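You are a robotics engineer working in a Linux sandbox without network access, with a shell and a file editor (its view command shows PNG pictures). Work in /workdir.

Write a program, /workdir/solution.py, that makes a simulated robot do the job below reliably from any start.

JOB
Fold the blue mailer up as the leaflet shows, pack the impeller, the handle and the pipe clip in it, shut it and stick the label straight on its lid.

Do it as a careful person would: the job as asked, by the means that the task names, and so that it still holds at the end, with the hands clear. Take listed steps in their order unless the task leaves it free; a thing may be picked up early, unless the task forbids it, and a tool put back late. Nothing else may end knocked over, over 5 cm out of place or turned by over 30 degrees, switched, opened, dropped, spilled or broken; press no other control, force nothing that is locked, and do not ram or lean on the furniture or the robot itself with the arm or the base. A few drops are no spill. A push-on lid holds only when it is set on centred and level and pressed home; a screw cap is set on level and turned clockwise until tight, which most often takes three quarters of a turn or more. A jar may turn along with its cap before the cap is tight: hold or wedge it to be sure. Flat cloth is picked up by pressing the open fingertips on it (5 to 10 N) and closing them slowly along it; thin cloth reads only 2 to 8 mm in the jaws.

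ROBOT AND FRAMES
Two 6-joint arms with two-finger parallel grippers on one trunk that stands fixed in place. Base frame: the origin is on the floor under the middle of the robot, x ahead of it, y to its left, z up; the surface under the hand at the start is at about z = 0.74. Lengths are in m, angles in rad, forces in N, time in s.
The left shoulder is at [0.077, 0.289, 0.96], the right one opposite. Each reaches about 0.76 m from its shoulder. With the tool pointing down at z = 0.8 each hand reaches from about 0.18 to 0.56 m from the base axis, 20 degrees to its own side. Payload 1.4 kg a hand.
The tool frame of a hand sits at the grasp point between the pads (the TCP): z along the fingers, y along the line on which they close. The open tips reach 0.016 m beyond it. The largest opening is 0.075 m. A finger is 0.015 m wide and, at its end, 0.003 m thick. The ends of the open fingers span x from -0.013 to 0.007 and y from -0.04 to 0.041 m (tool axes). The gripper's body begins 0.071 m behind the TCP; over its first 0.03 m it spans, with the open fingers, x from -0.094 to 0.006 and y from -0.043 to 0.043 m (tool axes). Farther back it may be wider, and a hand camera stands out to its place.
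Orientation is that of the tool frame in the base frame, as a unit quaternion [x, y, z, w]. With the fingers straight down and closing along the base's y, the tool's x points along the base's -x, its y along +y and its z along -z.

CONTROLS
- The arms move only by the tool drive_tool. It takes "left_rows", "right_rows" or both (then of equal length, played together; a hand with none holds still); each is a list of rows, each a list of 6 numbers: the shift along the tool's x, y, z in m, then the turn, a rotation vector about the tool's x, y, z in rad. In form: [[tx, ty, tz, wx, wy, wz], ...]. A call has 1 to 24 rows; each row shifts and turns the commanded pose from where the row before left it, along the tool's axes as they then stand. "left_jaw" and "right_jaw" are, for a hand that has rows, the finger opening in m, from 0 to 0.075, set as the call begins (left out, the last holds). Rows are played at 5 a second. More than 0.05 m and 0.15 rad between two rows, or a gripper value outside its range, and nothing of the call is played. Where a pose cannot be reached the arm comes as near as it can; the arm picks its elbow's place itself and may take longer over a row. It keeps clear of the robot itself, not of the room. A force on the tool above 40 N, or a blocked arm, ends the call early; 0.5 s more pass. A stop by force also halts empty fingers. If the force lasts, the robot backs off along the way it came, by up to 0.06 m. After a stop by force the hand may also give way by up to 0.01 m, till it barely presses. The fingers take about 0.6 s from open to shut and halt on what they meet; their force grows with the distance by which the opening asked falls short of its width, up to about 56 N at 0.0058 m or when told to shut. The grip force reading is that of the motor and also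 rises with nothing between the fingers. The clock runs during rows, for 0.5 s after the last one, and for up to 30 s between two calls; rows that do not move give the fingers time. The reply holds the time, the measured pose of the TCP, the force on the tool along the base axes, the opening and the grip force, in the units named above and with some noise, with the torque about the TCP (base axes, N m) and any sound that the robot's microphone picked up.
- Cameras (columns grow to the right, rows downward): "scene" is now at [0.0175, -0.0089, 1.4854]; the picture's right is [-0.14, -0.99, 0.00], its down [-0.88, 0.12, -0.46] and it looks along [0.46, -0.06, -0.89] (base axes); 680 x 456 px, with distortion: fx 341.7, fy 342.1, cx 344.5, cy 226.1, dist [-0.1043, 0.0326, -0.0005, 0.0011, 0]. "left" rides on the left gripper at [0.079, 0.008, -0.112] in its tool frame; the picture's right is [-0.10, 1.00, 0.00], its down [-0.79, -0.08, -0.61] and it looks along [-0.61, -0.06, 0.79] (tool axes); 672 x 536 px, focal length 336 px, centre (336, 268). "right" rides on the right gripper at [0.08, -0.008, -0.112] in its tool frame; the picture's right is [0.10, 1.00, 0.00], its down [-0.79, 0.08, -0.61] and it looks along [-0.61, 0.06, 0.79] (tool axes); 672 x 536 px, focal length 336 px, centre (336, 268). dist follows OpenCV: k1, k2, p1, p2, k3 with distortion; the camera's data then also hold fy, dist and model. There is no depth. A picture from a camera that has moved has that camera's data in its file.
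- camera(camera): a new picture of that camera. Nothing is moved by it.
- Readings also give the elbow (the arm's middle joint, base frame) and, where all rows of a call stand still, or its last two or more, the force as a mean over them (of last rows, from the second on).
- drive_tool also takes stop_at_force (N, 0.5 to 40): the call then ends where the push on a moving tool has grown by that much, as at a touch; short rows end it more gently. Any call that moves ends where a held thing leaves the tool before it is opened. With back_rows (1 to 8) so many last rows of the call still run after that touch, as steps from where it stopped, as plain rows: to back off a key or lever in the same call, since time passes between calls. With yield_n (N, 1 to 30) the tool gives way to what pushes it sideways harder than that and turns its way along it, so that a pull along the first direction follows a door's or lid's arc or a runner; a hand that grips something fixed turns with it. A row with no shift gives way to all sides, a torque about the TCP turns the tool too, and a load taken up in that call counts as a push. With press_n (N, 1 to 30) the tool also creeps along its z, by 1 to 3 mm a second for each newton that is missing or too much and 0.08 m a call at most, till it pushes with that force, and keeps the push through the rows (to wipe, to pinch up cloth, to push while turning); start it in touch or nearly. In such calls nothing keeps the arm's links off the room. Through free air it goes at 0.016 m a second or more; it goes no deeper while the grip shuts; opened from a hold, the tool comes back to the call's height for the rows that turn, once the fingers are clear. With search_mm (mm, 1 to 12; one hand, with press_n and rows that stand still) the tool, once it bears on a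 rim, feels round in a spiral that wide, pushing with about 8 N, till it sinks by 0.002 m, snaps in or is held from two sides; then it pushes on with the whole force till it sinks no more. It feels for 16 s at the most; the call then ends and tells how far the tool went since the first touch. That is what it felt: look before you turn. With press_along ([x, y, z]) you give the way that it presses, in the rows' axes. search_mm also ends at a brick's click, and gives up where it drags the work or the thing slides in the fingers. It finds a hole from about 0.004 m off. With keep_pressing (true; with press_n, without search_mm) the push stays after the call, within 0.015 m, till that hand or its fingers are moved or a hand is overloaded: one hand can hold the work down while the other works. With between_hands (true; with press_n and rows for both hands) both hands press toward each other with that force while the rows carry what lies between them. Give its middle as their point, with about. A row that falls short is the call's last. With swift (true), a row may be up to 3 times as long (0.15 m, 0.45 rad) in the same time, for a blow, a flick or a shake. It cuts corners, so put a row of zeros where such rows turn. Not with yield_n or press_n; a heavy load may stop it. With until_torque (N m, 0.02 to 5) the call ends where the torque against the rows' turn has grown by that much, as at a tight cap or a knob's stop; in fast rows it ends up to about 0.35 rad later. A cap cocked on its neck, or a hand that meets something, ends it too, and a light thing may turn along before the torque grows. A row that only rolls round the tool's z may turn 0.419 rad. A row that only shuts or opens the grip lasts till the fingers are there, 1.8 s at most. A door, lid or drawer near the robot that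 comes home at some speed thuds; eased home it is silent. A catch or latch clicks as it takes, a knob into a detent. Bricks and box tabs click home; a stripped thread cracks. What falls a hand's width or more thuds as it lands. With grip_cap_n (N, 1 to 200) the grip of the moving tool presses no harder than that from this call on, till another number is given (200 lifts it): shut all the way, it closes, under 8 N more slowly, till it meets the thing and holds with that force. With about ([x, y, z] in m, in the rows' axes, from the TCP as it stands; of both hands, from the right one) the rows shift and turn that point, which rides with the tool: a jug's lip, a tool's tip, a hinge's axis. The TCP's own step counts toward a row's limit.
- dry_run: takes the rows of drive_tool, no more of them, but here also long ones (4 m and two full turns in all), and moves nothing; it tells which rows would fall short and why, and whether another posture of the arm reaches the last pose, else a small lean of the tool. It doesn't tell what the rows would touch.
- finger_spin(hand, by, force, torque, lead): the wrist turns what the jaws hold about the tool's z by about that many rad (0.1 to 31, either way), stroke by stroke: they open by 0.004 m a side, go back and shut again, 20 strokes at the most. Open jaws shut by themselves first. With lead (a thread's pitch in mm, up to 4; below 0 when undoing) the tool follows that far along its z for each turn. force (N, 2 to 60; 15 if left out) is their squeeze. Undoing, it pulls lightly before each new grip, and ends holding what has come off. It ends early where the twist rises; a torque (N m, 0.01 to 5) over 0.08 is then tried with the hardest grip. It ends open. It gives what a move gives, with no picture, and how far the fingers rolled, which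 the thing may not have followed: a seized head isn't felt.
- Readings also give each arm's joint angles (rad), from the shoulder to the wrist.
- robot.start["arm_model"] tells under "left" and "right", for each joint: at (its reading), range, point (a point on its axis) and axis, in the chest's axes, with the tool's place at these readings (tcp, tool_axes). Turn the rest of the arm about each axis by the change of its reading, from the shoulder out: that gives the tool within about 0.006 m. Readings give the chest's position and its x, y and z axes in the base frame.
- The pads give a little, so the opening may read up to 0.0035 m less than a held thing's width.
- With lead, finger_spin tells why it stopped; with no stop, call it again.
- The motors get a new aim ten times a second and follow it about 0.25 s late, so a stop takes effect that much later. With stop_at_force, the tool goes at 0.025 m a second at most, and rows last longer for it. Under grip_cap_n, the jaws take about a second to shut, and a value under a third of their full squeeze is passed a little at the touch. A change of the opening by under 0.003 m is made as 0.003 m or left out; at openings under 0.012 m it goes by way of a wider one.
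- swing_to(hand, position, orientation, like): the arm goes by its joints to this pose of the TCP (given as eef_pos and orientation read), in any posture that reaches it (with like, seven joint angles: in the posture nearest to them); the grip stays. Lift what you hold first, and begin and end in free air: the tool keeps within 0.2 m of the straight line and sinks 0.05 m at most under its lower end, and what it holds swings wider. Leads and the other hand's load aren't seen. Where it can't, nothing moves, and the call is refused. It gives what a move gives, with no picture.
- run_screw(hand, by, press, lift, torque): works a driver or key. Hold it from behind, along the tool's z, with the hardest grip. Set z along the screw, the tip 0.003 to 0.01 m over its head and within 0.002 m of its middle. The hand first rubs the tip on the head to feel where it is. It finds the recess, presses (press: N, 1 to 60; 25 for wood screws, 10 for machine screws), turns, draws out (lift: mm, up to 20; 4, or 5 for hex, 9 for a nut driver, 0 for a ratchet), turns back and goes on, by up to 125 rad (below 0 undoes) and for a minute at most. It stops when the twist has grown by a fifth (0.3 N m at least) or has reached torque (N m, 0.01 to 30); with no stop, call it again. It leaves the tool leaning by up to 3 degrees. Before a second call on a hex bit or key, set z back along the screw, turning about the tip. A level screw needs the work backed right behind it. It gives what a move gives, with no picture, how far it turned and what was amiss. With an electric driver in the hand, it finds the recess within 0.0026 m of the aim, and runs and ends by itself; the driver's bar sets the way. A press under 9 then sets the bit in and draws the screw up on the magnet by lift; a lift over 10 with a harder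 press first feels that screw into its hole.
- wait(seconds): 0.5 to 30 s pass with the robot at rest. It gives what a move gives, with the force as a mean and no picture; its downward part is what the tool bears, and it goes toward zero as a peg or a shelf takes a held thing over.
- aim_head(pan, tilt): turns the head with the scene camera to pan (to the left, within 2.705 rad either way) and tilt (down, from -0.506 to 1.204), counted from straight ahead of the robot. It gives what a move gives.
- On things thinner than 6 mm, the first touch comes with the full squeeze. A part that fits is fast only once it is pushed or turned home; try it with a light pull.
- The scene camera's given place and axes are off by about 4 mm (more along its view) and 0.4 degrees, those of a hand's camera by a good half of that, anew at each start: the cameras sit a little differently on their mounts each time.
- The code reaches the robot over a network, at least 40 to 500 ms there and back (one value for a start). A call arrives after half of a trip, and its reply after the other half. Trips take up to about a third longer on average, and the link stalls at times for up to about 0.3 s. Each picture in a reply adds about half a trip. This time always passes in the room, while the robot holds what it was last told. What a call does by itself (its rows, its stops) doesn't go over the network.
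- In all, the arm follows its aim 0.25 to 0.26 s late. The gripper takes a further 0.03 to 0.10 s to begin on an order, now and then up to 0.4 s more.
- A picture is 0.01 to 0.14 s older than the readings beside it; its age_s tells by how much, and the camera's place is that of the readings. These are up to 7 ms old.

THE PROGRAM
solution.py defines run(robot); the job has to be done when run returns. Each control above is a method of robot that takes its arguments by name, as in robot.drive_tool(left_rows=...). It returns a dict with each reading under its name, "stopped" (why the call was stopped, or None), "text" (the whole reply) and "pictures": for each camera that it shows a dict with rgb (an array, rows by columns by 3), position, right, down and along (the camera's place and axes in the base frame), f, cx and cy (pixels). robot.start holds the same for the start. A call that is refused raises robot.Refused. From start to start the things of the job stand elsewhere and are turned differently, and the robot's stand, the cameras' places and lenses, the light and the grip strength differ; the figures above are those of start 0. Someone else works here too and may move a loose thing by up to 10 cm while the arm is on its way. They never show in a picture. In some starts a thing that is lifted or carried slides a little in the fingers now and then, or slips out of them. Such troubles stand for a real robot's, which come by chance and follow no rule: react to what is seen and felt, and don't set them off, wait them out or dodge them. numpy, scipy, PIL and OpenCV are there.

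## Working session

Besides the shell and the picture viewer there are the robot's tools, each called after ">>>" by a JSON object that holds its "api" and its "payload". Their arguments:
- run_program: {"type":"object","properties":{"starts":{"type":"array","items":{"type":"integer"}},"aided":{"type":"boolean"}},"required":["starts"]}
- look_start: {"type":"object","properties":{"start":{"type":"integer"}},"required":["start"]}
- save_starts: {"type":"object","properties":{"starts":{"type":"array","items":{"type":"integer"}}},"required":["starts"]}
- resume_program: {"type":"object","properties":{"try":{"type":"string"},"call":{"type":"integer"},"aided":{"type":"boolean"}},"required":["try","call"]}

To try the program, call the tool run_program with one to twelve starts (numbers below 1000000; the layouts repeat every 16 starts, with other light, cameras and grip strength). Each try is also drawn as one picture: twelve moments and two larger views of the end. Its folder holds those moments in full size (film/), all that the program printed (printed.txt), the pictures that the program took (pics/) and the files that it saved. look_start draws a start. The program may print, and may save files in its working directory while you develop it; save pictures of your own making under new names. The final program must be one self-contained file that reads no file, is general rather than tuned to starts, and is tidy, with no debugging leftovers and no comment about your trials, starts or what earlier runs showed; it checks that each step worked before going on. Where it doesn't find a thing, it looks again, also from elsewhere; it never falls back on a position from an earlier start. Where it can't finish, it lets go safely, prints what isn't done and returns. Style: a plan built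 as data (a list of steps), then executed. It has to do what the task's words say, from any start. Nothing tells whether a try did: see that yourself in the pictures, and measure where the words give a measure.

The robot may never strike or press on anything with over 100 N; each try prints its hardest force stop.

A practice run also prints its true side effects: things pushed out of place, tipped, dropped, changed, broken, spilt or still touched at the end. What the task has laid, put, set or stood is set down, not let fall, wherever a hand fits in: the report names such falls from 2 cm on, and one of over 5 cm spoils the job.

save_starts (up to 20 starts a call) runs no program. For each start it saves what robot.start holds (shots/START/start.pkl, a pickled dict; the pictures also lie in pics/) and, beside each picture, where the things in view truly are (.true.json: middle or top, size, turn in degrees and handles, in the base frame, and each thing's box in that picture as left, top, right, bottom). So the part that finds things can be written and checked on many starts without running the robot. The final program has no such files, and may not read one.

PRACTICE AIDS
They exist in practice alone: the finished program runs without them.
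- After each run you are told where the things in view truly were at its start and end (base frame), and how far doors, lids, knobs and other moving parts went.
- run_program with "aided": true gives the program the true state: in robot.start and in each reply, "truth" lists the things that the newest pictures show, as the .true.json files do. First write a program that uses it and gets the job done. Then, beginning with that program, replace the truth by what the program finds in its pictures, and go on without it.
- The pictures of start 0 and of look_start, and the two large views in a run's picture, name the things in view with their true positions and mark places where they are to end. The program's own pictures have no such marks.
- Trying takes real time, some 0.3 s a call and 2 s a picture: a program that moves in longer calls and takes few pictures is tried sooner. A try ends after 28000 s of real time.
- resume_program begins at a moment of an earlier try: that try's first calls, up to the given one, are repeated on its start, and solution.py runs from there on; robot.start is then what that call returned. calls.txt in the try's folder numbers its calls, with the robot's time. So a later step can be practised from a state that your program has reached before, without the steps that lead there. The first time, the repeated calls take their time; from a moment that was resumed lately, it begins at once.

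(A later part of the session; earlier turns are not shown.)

View /tmp/g0.png

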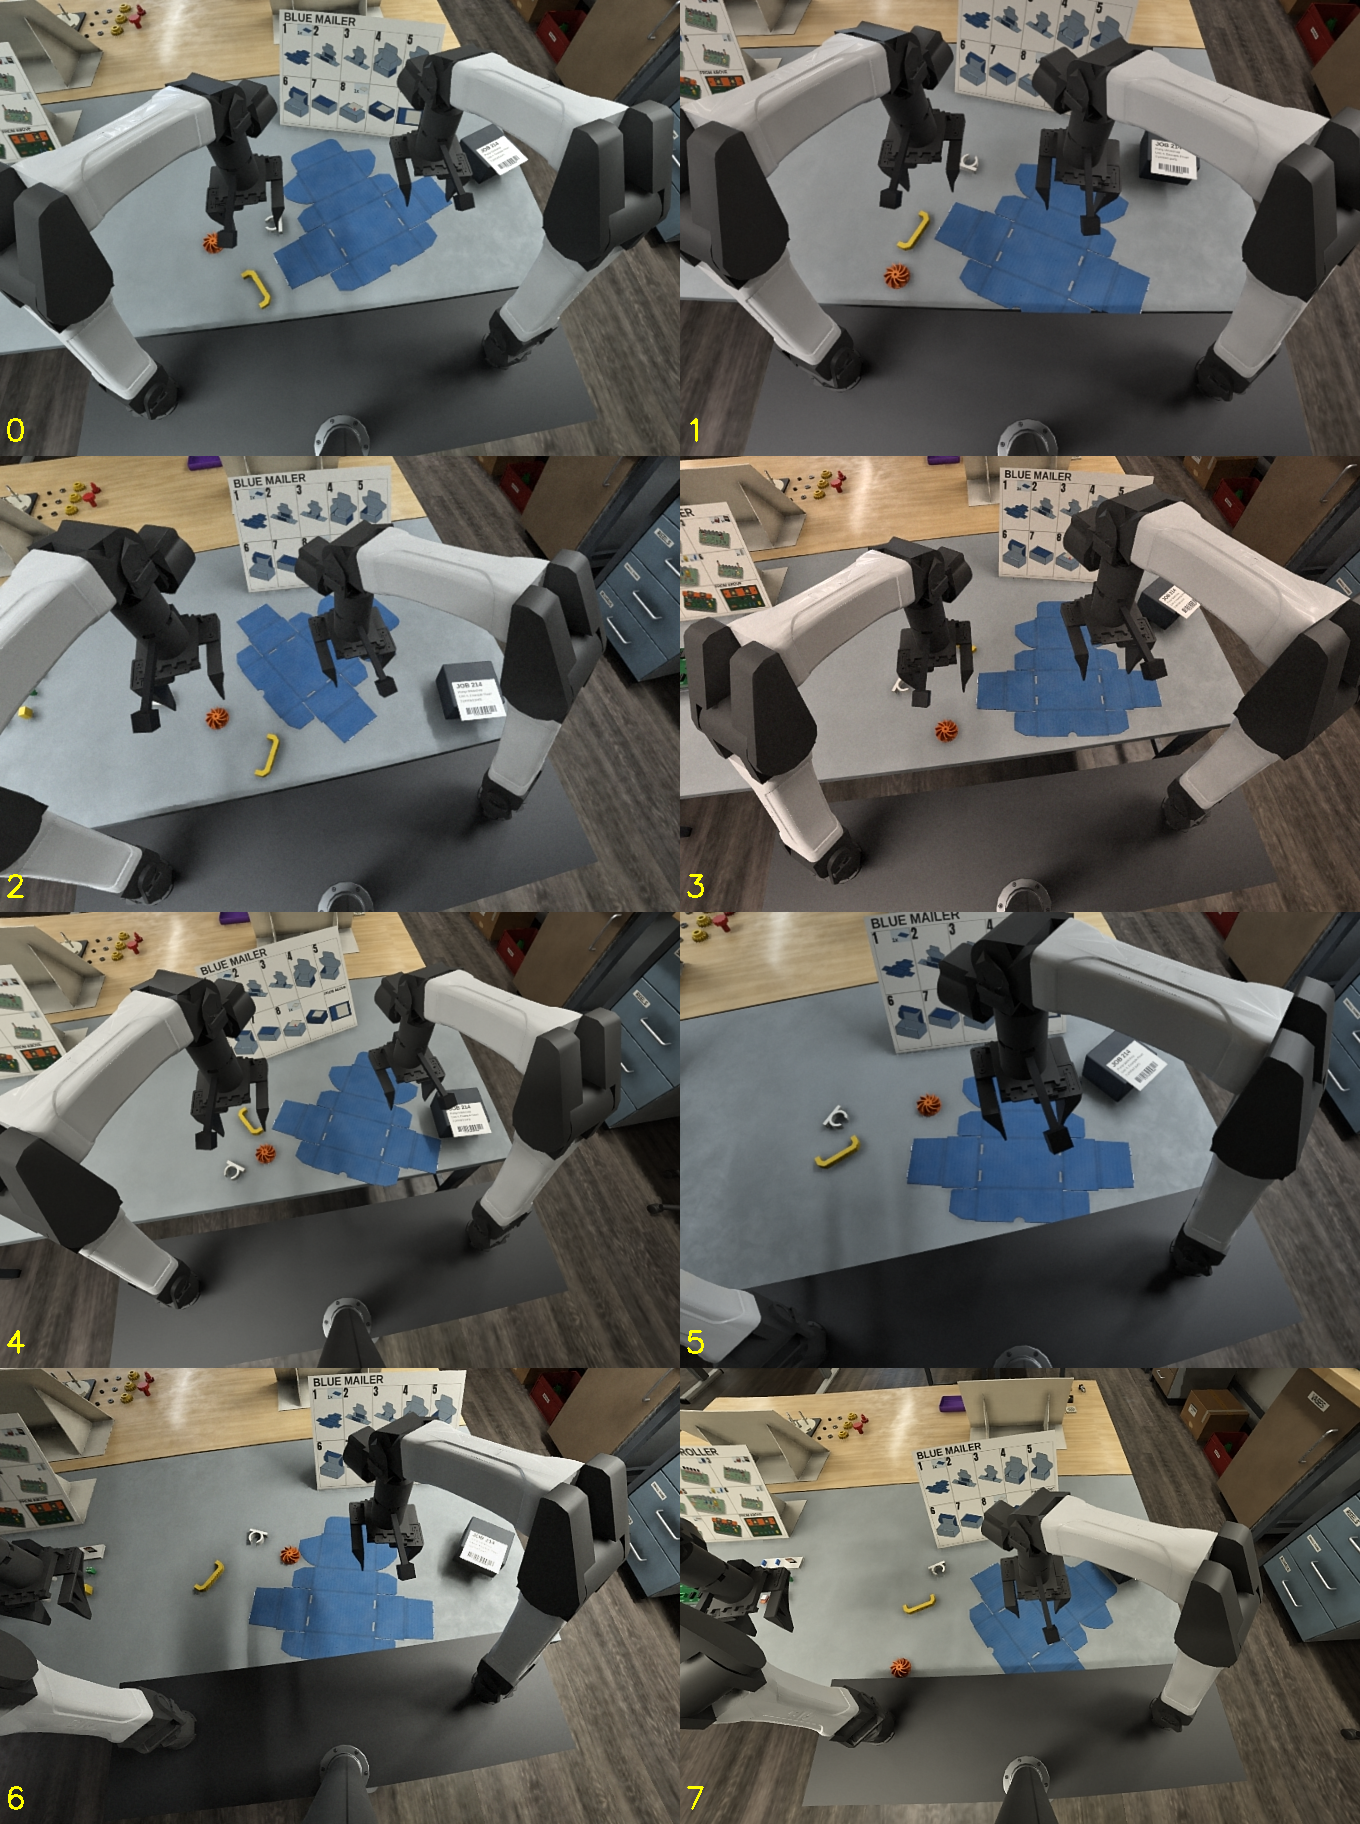

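View /tmp/g1.png

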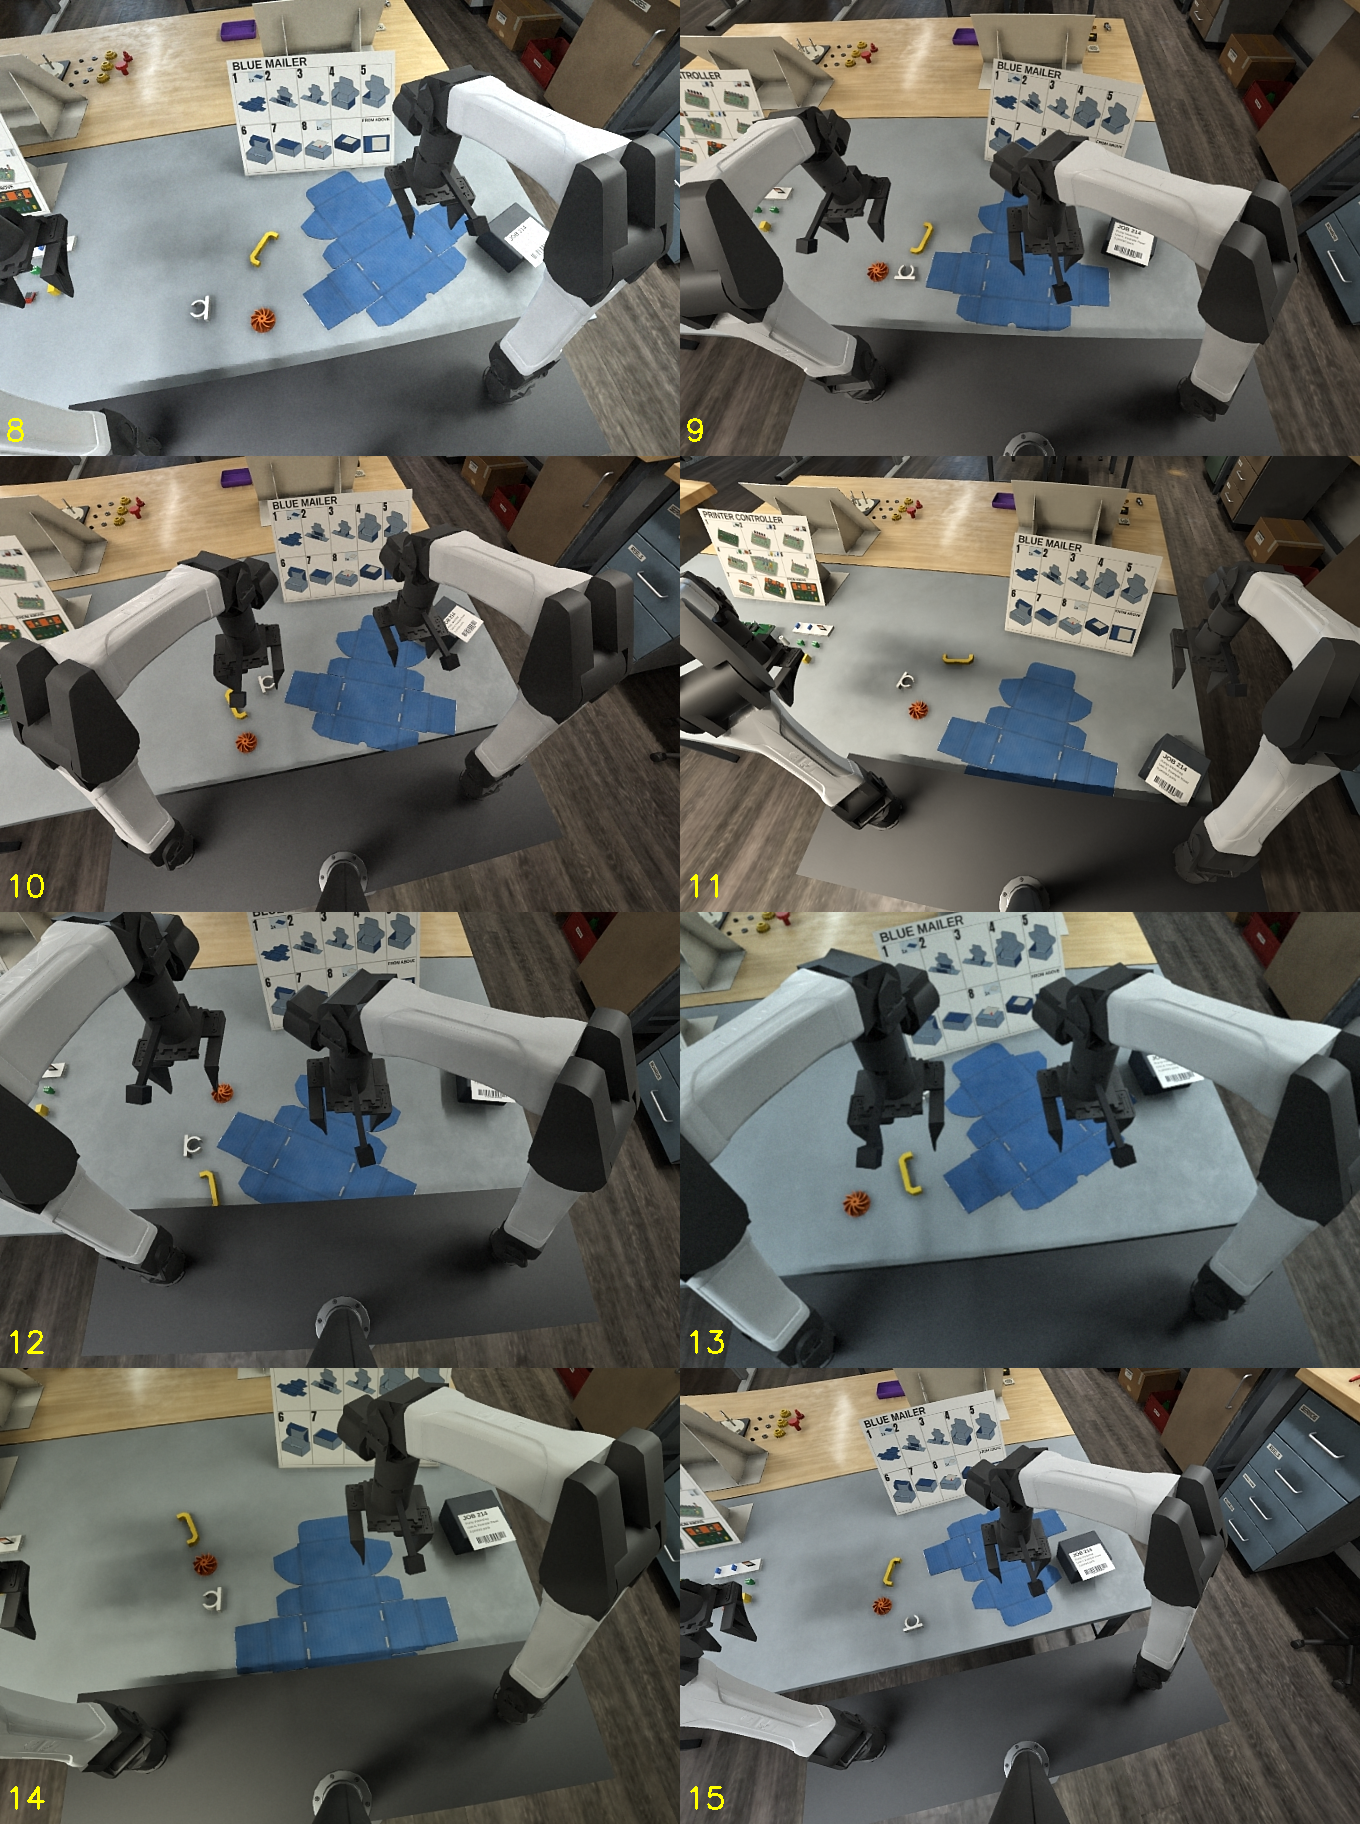

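View /tmp/leaf.png

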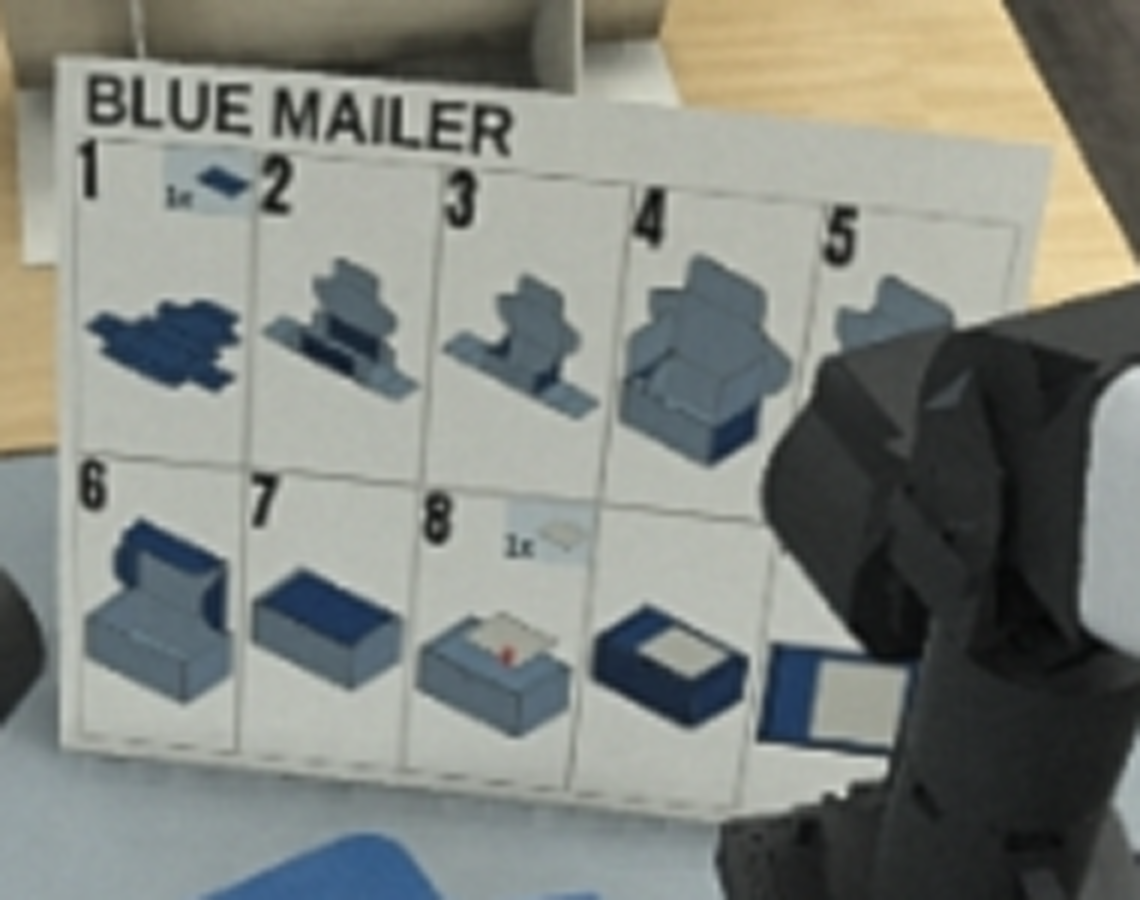

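```bash
mkdir -p /workdir/dev && cd /workdir/dev
cat > base0.py <<'E'
import numpy as np, cv2, json, pickle, time
from scipy.spatial.transform import Rotation as Rot
np.set_printoptions(precision=4, suppress=True, linewidth=170)
DOWN = np.array([[-1.,0,0],[0,1,0],[0,0,-1]])
def rx(a): return Rot.from_rotvec([a,0,0]).as_matrix()
def ry(a): return Rot.from_rotvec([0,a,0]).as_matrix()
def rz(a): return Rot.from_rotvec([0,0,a]).as_matrix()
D=np.pi/180
class Bot:
    def __init__(s, robot):
        s.r=robot; s.last=robot.start; s.log=[]
        s.cmd={h:s.pose(h) for h in('left','right')}
    def pose(s,h):
        return np.array(s.last[h+'_eef_pos']), Rot.from_quat(s.last[h+'_orientation']).as_matrix()
    def rec(s,name,r):
        s.last={**s.last,**r}
        s.log.append((name,{k:v for k,v in r.items() if k!='pictures'}))
        return r
    def go(s, left=None, right=None, step=0.03, turn=0.12, n=None, frm='cmd', **kw):
        tg={h:t for h,t in(('left',left),('right',right)) if t is not None}
        st={h:(s.cmd[h] if frm=='cmd' else s.pose(h)) for h in tg}
        N=n or max(1,*[int(np.ceil(max(np.linalg.norm(np.array(t[0])-st[h][0])/step, Rot.from_matrix(st[h][1].T@t[1]).magnitude()/turn))) for h,t in tg.items()])
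        rows={}
        for h,t in tg.items():
            p0,R0=st[h]; w=Rot.from_matrix(R0.T@t[1]).as_rotvec()/N; d=(np.array(t[0])-p0)/N
            rr=[];R=R0
            for k in range(N):
                rr.append([float(x) for x in (*(R.T@d),*w)]); R=R@Rot.from_rotvec(w).as_matrix()
            rows[h]=rr; s.cmd[h]=(np.array(t[0],float),t[1])
        for k in range(0,N,24):
            r=s.rec('go',s.r.drive_tool(**{h+'_rows':rows[h][k:k+24] for h in rows},**kw))
            if r['stopped']: print('STOPPED',r['stopped']); break
        return r
    def err(s,h):
        p,R=s.pose(h); return p-s.cmd[h][0], Rot.from_matrix(R@s.cmd[h][1].T).as_rotvec()/D
    def cam(s,c):
        return s.rec('cam',s.r.camera(camera=c))
E
cat > e1.py <<'E'
def run(robot):
    b=Bot(robot)
    print([t['name'] for t in robot.start['truth']['things']] if isinstance(robot.start['truth'],dict) else [t['name'] for t in robot.start['truth']])
    r=b.go(left=([0.25,0.35,1.0],DOWN),right=([0.25,-0.40,1.0],DOWN))
    print(r['text']); print(r.keys(), r['pictures'].keys()); print(b.err('left'),b.err('right'))
    r=b.cam('scene'); print(r['text'][:1500])
    for t in r['truth']: print(t)
    for k in range(3):
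        r=b.rec('z',robot.drive_tool(left_rows=[[0]*6]*3,right_rows=[[0]*6]*3)); print('zero',r['t'],b.err('left'),b.err('right'))
    # leaflet with right hand camera
    for p,R in [([0.50,-0.17,0.95],ry(-35*D)@DOWN),([0.58,-0.17,0.86],ry(-45*D)@DOWN),([0.40,-0.12,0.92],ry(20*D)@DOWN),([0.50,-0.08,0.86],ry(20*D)@DOWN),([0.33,-0.05,0.80],ry(10*D)@DOWN)]:
        r=b.go(right=(p,R)); print(r['t'],b.err('right'),r['right_joint angles'],r['right_force'])
        r=b.cam('right')
    for t in r['truth']: print(t['name'],end='; ')
    pickle.dump(b.log,open('log.pkl','wb'))
E
cat base0.py e1.py > ../solution.py
```

```text
(no output)
```

>>> {"api": "run_program", "payload": {"starts": [0], "aided": true}}

```text
start 0: the program ran to its end; ended at 23 s after 15 calls; force stops 0; side effects: none; picture: runs/002_start0/film.png
truly, at the start (base frame, m): blue mailer middle [0.395, -0.12, 0.741], turned -68.0 degrees; impeller middle [0.401, 0.254, 0.748], turned -122.0 degrees; blue mailer inside top [0.399, -0.118, 0.743], turned -68.0 degrees; handle middle [0.273, 0.15, 0.748], turned -152.0 degrees; pipe clip middle [0.431, 0.106, 0.748], turned 1.0 degrees; label middle [0.517, -0.489, 0.815], turned -67.0 degrees; blue mailer left inner wall middle [0.321, 0.062, 0.741], turned to 0.0 degrees (shut 90.0, open 0.0); blue mailer right front ear middle [0.354, -0.256, 0.741], turned to -0.0 degrees (shut 90.0, open 0.0); blue mailer front wall middle [0.312, -0.154, 0.741], turned to 0.0 degrees (shut 90.0, open 0.0); blue mailer left wall top middle [0.335, 0.028, 0.741], turned to 0.0 degrees (shut 90.0, open 0.0); blue mailer right outer wall middle [0.441, -0.233, 0.741], turned to -0.0 degrees (shut 90.0, open 0.0); blue mailer left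 outer wall middle [0.349, -0.006, 0.741], turned to -0.0 degrees (shut 90.0, open 0.0); blue mailer right wall top middle [0.455, -0.268, 0.741], turned to 0.0 degrees (shut 90.0, open 0.0); blue mailer left back ear middle [0.436, 0.016, 0.741], turned to 0.0 degrees (shut 90.0, open 0.0); blue mailer right inner wall middle [0.469, -0.302, 0.741], turned to 0.0 degrees (shut 90.0, open 0.0); blue mailer left front ear middle [0.271, -0.052, 0.741], turned to -0.0 degrees (shut 90.0, open 0.0)
truly, at the end (base frame, m): blue mailer middle [0.395, -0.12, 0.741], turned -68.0 degrees; impeller middle [0.401, 0.254, 0.748], turned -122.0 degrees; blue mailer inside top [0.399, -0.118, 0.743], turned -68.0 degrees; handle middle [0.273, 0.15, 0.748], turned -152.0 degrees; pipe clip middle [0.431, 0.106, 0.748], turned 1.0 degrees; blue mailer left front ear middle [0.271, -0.052, 0.741], turned to -0.0 degrees (shut 90.0, open 0.0); blue mailer front wall middle [0.312, -0.154, 0.741], turned to 0.0 degrees (shut 90.0, open 0.0); blue mailer left outer wall middle [0.349, -0.006, 0.741], turned to -0.0 degrees (shut 90.0, open 0.0); blue mailer left wall top middle [0.335, 0.028, 0.741], turned to 0.0 degrees (shut 90.0, open 0.0); blue mailer right front ear middle [0.354, -0.256, 0.741], turned to -0.0 degrees (shut 90.0, open 0.0); blue mailer left inner wall middle [0.321, 0.062, 0.741], turned to 0.0 degrees (shut 90.0, open 0.0); blue mailer left back ear middle [0.436, 0.016, 0.741], turned to 0.0 degrees (shut 90.0, open 0.0); blue mailer back wall middle [0.479, -0.086, 0.741], turned to -0.0 degrees (shut 90.0, open 0.0); blue mailer right outer wall middle [0.441, -0.233, 0.741], turned to -0.0 degrees (shut 90.0, open 0.0); blue mailer right wall top middle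 [0.455, -0.268, 0.741], turned to 0.0 degrees (shut 90.0, open 0.0); blue mailer right back ear middle [0.519, -0.188, 0.741], turned to 0.0 degrees (shut 90.0, open 0.0)
truly, parts that move: blue mailer left inner wall turns from 90 (shut) to 0 (open) degrees: 0 at the start, 0 to 0 on the way, 0 at the end; blue mailer right front ear turns from 90 (shut) to 0 (open) degrees: -0 at the start, -0 to -0 on the way, -0 at the end; blue mailer front wall turns from 90 (shut) to 0 (open) degrees: 0 at the start, 0 to 0 on the way, 0 at the end; blue mailer left wall top turns from 90 (shut) to 0 (open) degrees: 0 at the start, 0 to 0 on the way, 0 at the end; blue mailer right outer wall turns from 90 (shut) to 0 (open) degrees: -0 at the start, -0 to -0 on the way, -0 at the end; blue mailer left outer wall turns from 90 (shut) to 0 (open) degrees: -0 at the start, -0 to -0 on the way, -0 at the end; blue mailer right wall top turns from 90 (shut) to 0 (open) degrees: 0 at the start, 0 to 0 on the way, 0 at the end; blue mailer left back ear turns from 90 (shut) to 0 (open) degrees: 0 at the start, 0 to 0 on the way, 0 at the end
re': [0.551, -0.474, 0.777], 'size': [0.12, 0.118, 0.075], 'yaw': -67.0, 'tilt': 0, 'foot_top_z': [0.74, 0.815]}
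{'name': 'blue mailer left inner wall', 'centre': [0.321, 0.062, 0.741], 'handles': [[0.311, 0.086, 0.741]], 'moves': 'turns', 'axis': [0.93, 0.38, 0.0], 'pivot': [0.334, 0.031, 0.741], 'now': 0.0, 'shut_open': [90.0, 0.0]}
{'name': 'blue mailer left wall top', 'centre': [0.335, 0.028, 0.741], 'moves': 'turns', 'axis': [0.93, 0.38, 0.0], 'pivot': [0.336, 0.025, 0.741], 'now': 0.0, 'shut_open': [90.0, 0.0]}
{'name': 'blue mailer right back ear', 'centre': [0.519, -0.188, 0.741], 'handles': [[0.523, -0.208, 0.741]], 'moves': 'turns', 'axis': [-0.93, -0.38, 0.0], 'pivot': [0.512, -0.164, 0.741], 'now': 0.0, 'shut_open': [90.0, 0.0]}
{'name': 'blue mailer left front ear', 'centre': [0.271, -0.052, 0.741], 'handles': [[0.267, -0.032, 0.741]], 'moves': 'turns', 'axis': [0.93, 0.38, 0.0], 'pivot': [0.279, -0.076, 0.741], 'now': -0.0, 'shut_open': [90.0, 0.0]}
zero 4.8 (array([ 0.0035,  0.0006, -0.0037]), array([0.2292, 0.3438, 0.3438])) (array([-0.0009,  0.0011, -0.0055]), array([ 0.3438,  1.1459, -0.3438]))
zero 6.3 (array([ 0.0035,  0.0006, -0.0037]), array([0.2292, 0.3438, 0.3438])) (array([-0.0008,  0.0011, -0.0054]), array([ 0.3438,  1.1459, -0.3438]))
zero 7.8 (array([ 0.0034,  0.0007, -0.0037]), array([0.2292, 0.3438, 0.3438])) (array([-0.0007,  0.001 , -0.0053]), array([ 0.3438,  1.1459, -0.3438]))
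11.2 (array([-0.0093, -0.0018, -0.001 ]), array([-0.1604,  1.5356,  1.2706])) [0.326, 0.337, 0.0, 1.611, 0.632, 1.738, 0.257] [-4.9, -1.7, -0.5]
13.8 (array([-0.0056,  0.0033,  0.0054]), array([0.7849, 0.9503, 0.2011])) [0.295, 0.609, 0.0, 1.639, 0.145, 1.763, 0.222] [-1.4, 0.4, 1.3]
17.4 (array([ 0.0334, -0.0133, -0.0068]), array([  0.153 , -13.3478,   0.2063])) [0.365, 0.88, 0.0, 0.857, 1.513, 1.527, 0.358] [-5.8, -1.8, -0.1]
19.2 (array([-0.0643, -0.0523,  0.0513]), array([  0.153 , -13.2334,   0.2063])) [0.365, 0.899, 0.0, 0.831, 1.522, 1.527, 0.358] [-7.5, -2.8, -1.2]
22.2 (array([-0.0561, -0.0522,  0.0075]), array([-0.9386, -9.6557,  1.1185])) [0.661, 0.426, 0.0, 2.037, 0.696, 1.581, 0.644] [2.6, 1.3, -1.0]
blue mailer; impeller; blue mailer inside; handle; pipe clip; label; blue mailer left front ear; blue mailer front wall; blue mailer left outer wall; blue mailer left wall top; blue mailer right front ear; blue mailer left inner wall; blue mailer left back ear; blue mailer back wall; blue mailer right outer wall; blue mailer right wall top;
```

```bash
cd /workdir/runs/002_start0; ls . pics film | head -80; head -c 5000 printed.txt; cat calls.txt | cut -c1-200
```

```text
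.:
calls.txt
film
film.png
log.pkl
pics
printed.txt
solution.py

film:
00_0s.png
01_0s.png
02_3s.png
03_3s.png
04_11s.png
05_11s.png
06_17s.png
07_17s.png
08_23s.png
09_23s.png
10_23s.png
11_23s.png

pics:
000_left.json
000_left.png
000_right.json
000_right.png
000_scene.json
000_scene.png
002_scene.json
002_scene.png
008_right.json
008_right.png
010_right.json
010_right.png
013_right.json
013_right.png
015_right.json
015_right.png
017_right.json
017_right.png
['blue mailer', 'impeller', 'blue mailer inside', 'handle', 'pipe clip', 'label', 'blue mailer left inner wall', 'blue mailer right front ear', 'blue mailer front wall', 'blue mailer left wall top', 'blue mailer right outer wall', 'blue mailer left outer wall', 'blue mailer right wall top', 'blue mailer left back ear', 'blue mailer right inner wall', 'blue mailer left front ear']
t: 2.6
left_eef_pos: [0.2544, 0.3501, 0.996]
left_orientation: [-0.014, 1.0, 0.004, -0.002]
left_force: [2.2, -1.3, -0.3]
left_ft_torque: [0.03, -0.05, 0.05]
left_gripper_width: 0.0749
left_grasp_force: 0.0
left_joint angles: [-0.206, -0.105, 0.0, 1.861, 1.388, 1.58, -0.178]
left_elbow: [0.053, 0.2979, 1.2231]
right_eef_pos: [0.25, -0.3982, 0.9941]
right_orientation: [0.012, 1.0, 0.003, -0.008]
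right_force: [1.2, 0.8, -1.4]
right_ft_torque: [0.03, -0.02, -0.07]
right_gripper_width: 0.0749
right_grasp_force: 0.0
right_joint angles: [-0.4, -0.052, 0.0, 1.824, 1.388, 1.573, -0.377]
right_elbow: [0.066, -0.302, 1.2238]
left joints allow a turn about the tool's z of: [1.92, -2.443]
right joints allow a turn about the tool's z of: [2.618, -1.745]
chest position: [0.0001, -0.0002, 0.96]
chest axes: [[1.0, 0.0, 0.0], [0.0, 1.0, 0.0], [0.0, 0.0, 1.0]]
head pan, tilt: [-0.14, 1.093]
dict_keys(['stopped', 'text', 't', 'left_eef_pos', 'left_orientation', 'left_force', 'left_ft_torque', 'left_gripper_width', 'left_grasp_force', 'left_joint angles', 'left_elbow', 'right_eef_pos', 'right_orientation', 'right_force', 'right_ft_torque', 'right_gripper_width', 'right_grasp_force', 'right_joint angles', 'right_elbow', "left joints allow a turn about the tool's z of", "right joints allow a turn about the tool's z of", 'chest position', 'chest axes', 'head pan, tilt', 'truth', 'pictures']) dict_keys([])
(array([ 0.0044,  0.0001, -0.004 ]), array([0.4583, 0.2292, 1.6042])) (array([ 0.    ,  0.0018, -0.0059]), array([ 0.3437,  0.9167, -1.375 ]))
taken
{'name': 'blue mailer', 'centre': [0.395, -0.12, 0.741], 'size': [0.176, 0.113, 0.003], 'yaw': -68.0, 'tilt': 0, 'foot_top_z': [0.74, 0.743]}
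{'name': 'impeller', 'centre': [0.401, 0.254, 0.748], 'size': [0.053, 0.053, 0.016], 'yaw': -122.0, 'tilt': 0, 'foot_top_z': [0.74, 0.756]}
{'name': 'blue mailer inside', 'top': [0.399, -0.118, 0.743], 'size': [0.132, 0.086], 'yaw': -68.0}
{'name': 'handle', 'centre': [0.273, 0.15, 0.748], 'size': [0.095, 0.03, 0.016], 'yaw': -152.0, 'tilt': 0, 'foot_top_z': [0.74, 0.756]}
{'name': 'pipe clip', 'centre': [0.431, 0.106, 0.748], 'size': [0.054, 0.04, 0.016], 'yaw': 1.0, 'tilt': 0, 'foot_top_z': [0.74, 0.756]}
{'name': 'label', 'centre': [0.517, -0.489, 0.815], 'size': [0.1, 0.091, 0.0], 'yaw': -67.0, 'tilt': 0, 'foot_top_z': [0.814, 0.816]}
{'name': 'blue mailer right front ear', 'centre': [0.354, -0.256, 0.741], 'handles': [[0.365, -0.272, 0.741]], 'moves': 'turns', 'axis': [-0.93, -0.38, 0.0], 'pivot': [0.343, -0.233, 0.741], 'now': -0.0, 'shut_open': [90.0, 0.0]}
{'name': 'blue mailer right inner wall', 'centre': [0.469, -0.302, 0.741], 'handles': [[0.479, -0.326, 0.741]], 'moves': 'turns', 'axis': [-0.93, -0.38, 0.0], 'pivot': [0.457, -0.271, 0.741], 'now': 0.0, 'shut_open': [90.0, 0.0]}
{'name': 'blue mailer right wall top', 'centre': [0.455, -0.268, 0.741], 'moves': 'turns', 'axis': [-0.93, -0.38, 0.0], 'pivot': [0.454, -0.265, 0.741], 'now': 0.0, 'shut_open': [90.0, 0.0]}
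{'name': 'blue mailer front wall', 'centre': [0.312, -0.154, 0.741], 'moves': 'turns', 'axis': [-0.38, 0.93, 0.0], 'pivot': [0.343, -0.141, 0.741], 'now': 0.0, 'shut_open': [90.0, 0.0]}
{'name': 'blue mailer right outer wall', 'centre': [0.441, -0.233, 0.741], 'moves': 'turns', 'axis': [-0.93, -0.38, 0.0], 'pivot': [0.428, -0.202, 0.741], 'now': -0.0, 'shut_open': [90.0, 0.0]}
{'name': 'label feeder', 'centre': [0.551, -0.474, 0.777], 'size': [0.12, 0.118, 0.075], 'yaw': -67.0, 'tilt': 0, 'foot_top_z': [0.74, 0.815]}
{'name': 'blue mailer left inner wall', 'centre': [0.321, 0.062, 0.741], 'handles': [[0.311, 0.086, 0.741]], 'moves': 'turns', 'axis': [0.93, 0.38, 0.0], 'pivot': [0.334, 0.031, 0.741], 'now': 0.0, 'shut_open': [90.0, 0.0]}
{'name': 'blue mailer left wall top', 'centre': [0.335, 0.028, 0.741], 'moves': 'turns', 'axis': [0.93, 0.38, 0.0], 'pivot': [0.336, 0.025, 0.741], 'now': 0.0, 'shut_open': [90.0, 0.0]}
{'name': 'blue mailer right back ear', 'centre': [0.519, -0.188, 0.741], 'handles': [[0.523, -0.208, 0.741]], 'moves': 'turns', 'axis': [-0.93, -0.38, 0.0], 'pivot': [0.512, -0.164, 0.741], 'now': 0.0, 'shut_open': [90.0, 0.0]}
{'name': 'blue mailer left front ear', 'centre': [0.271, -0.052, 0.741], 'handles': [[0.267, -0.032, 0.741]], 'moves': 'turns', 'axis': [0.93, 0.38, 0.0], 'pivot': [0.279, -0.076, 0.741], 'now': -0.0, 'shut_open': [90.0, 0.0]}
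zero 4.8 (array([ 0.0035,  0.0006, -0.0037]), array([0.2292, 0.3438, 0.3438])) (array([-0.0009,  0.0011, -0.0055]), array([ 0.3438,  1.1459, -0.3438]))
zero 6.3 (array([ 0.0035,  0.0006, -0.0037]), array([0.2292, 0.3438, 0.3438])) (ar1 2.6 s drive_tool
2 3.0 s camera
3 4.8 s drive_tool
4 6.3 s drive_tool
5 7.8 s drive_tool
6 11.2 s drive_tool
7 11.7 s camera
8 13.8 s drive_tool
9 14.3 s camera
10 17.4 s drive_tool
11 17.8 s camera
12 19.2 s drive_tool
13 19.6 s camera
14 22.2 s drive_tool
15 22.7 s camera
```

View /workdir/runs/002_start0/film.png

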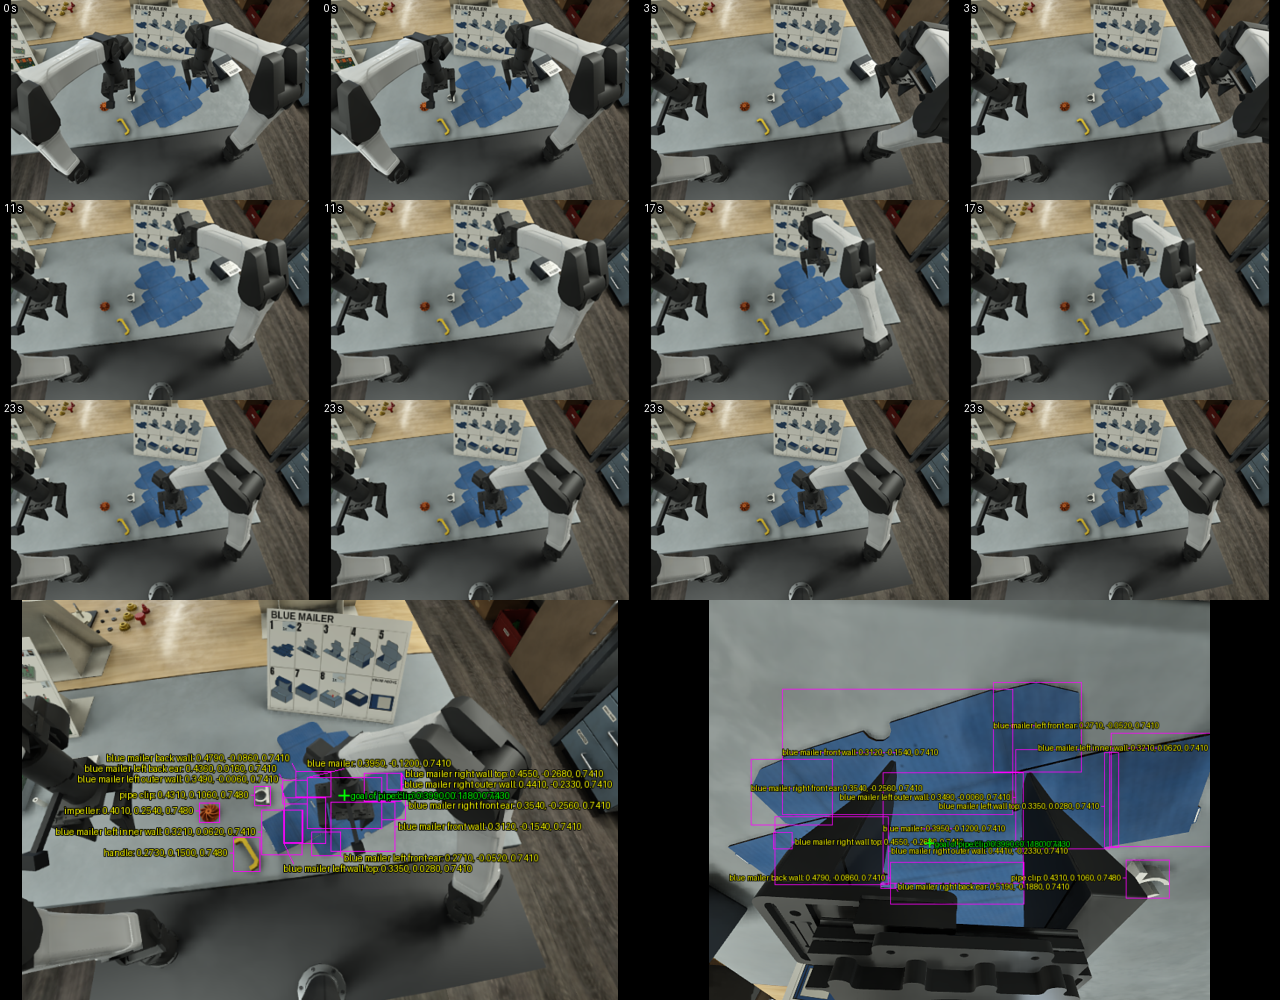

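```bash
cd /workdir/runs/002_start0/pics; python3 -c "
import cv2,numpy as np
a=cv2.imread('010_right.png')[::-1,::-1]
b=cv2.imread('008_right.png')[::-1,::-1]
cv2.imwrite('/tmp/a.png',np.hstack([a,b]))
s=cv2.imread('002_scene.png')
cv2.imwrite('/tmp/b.png',cv2.resize(s[100:330,190:560],None,fx=3.6,fy=3.6,interpolation=cv2.INTER_CUBIC))
"
```

```text
(no output)
```

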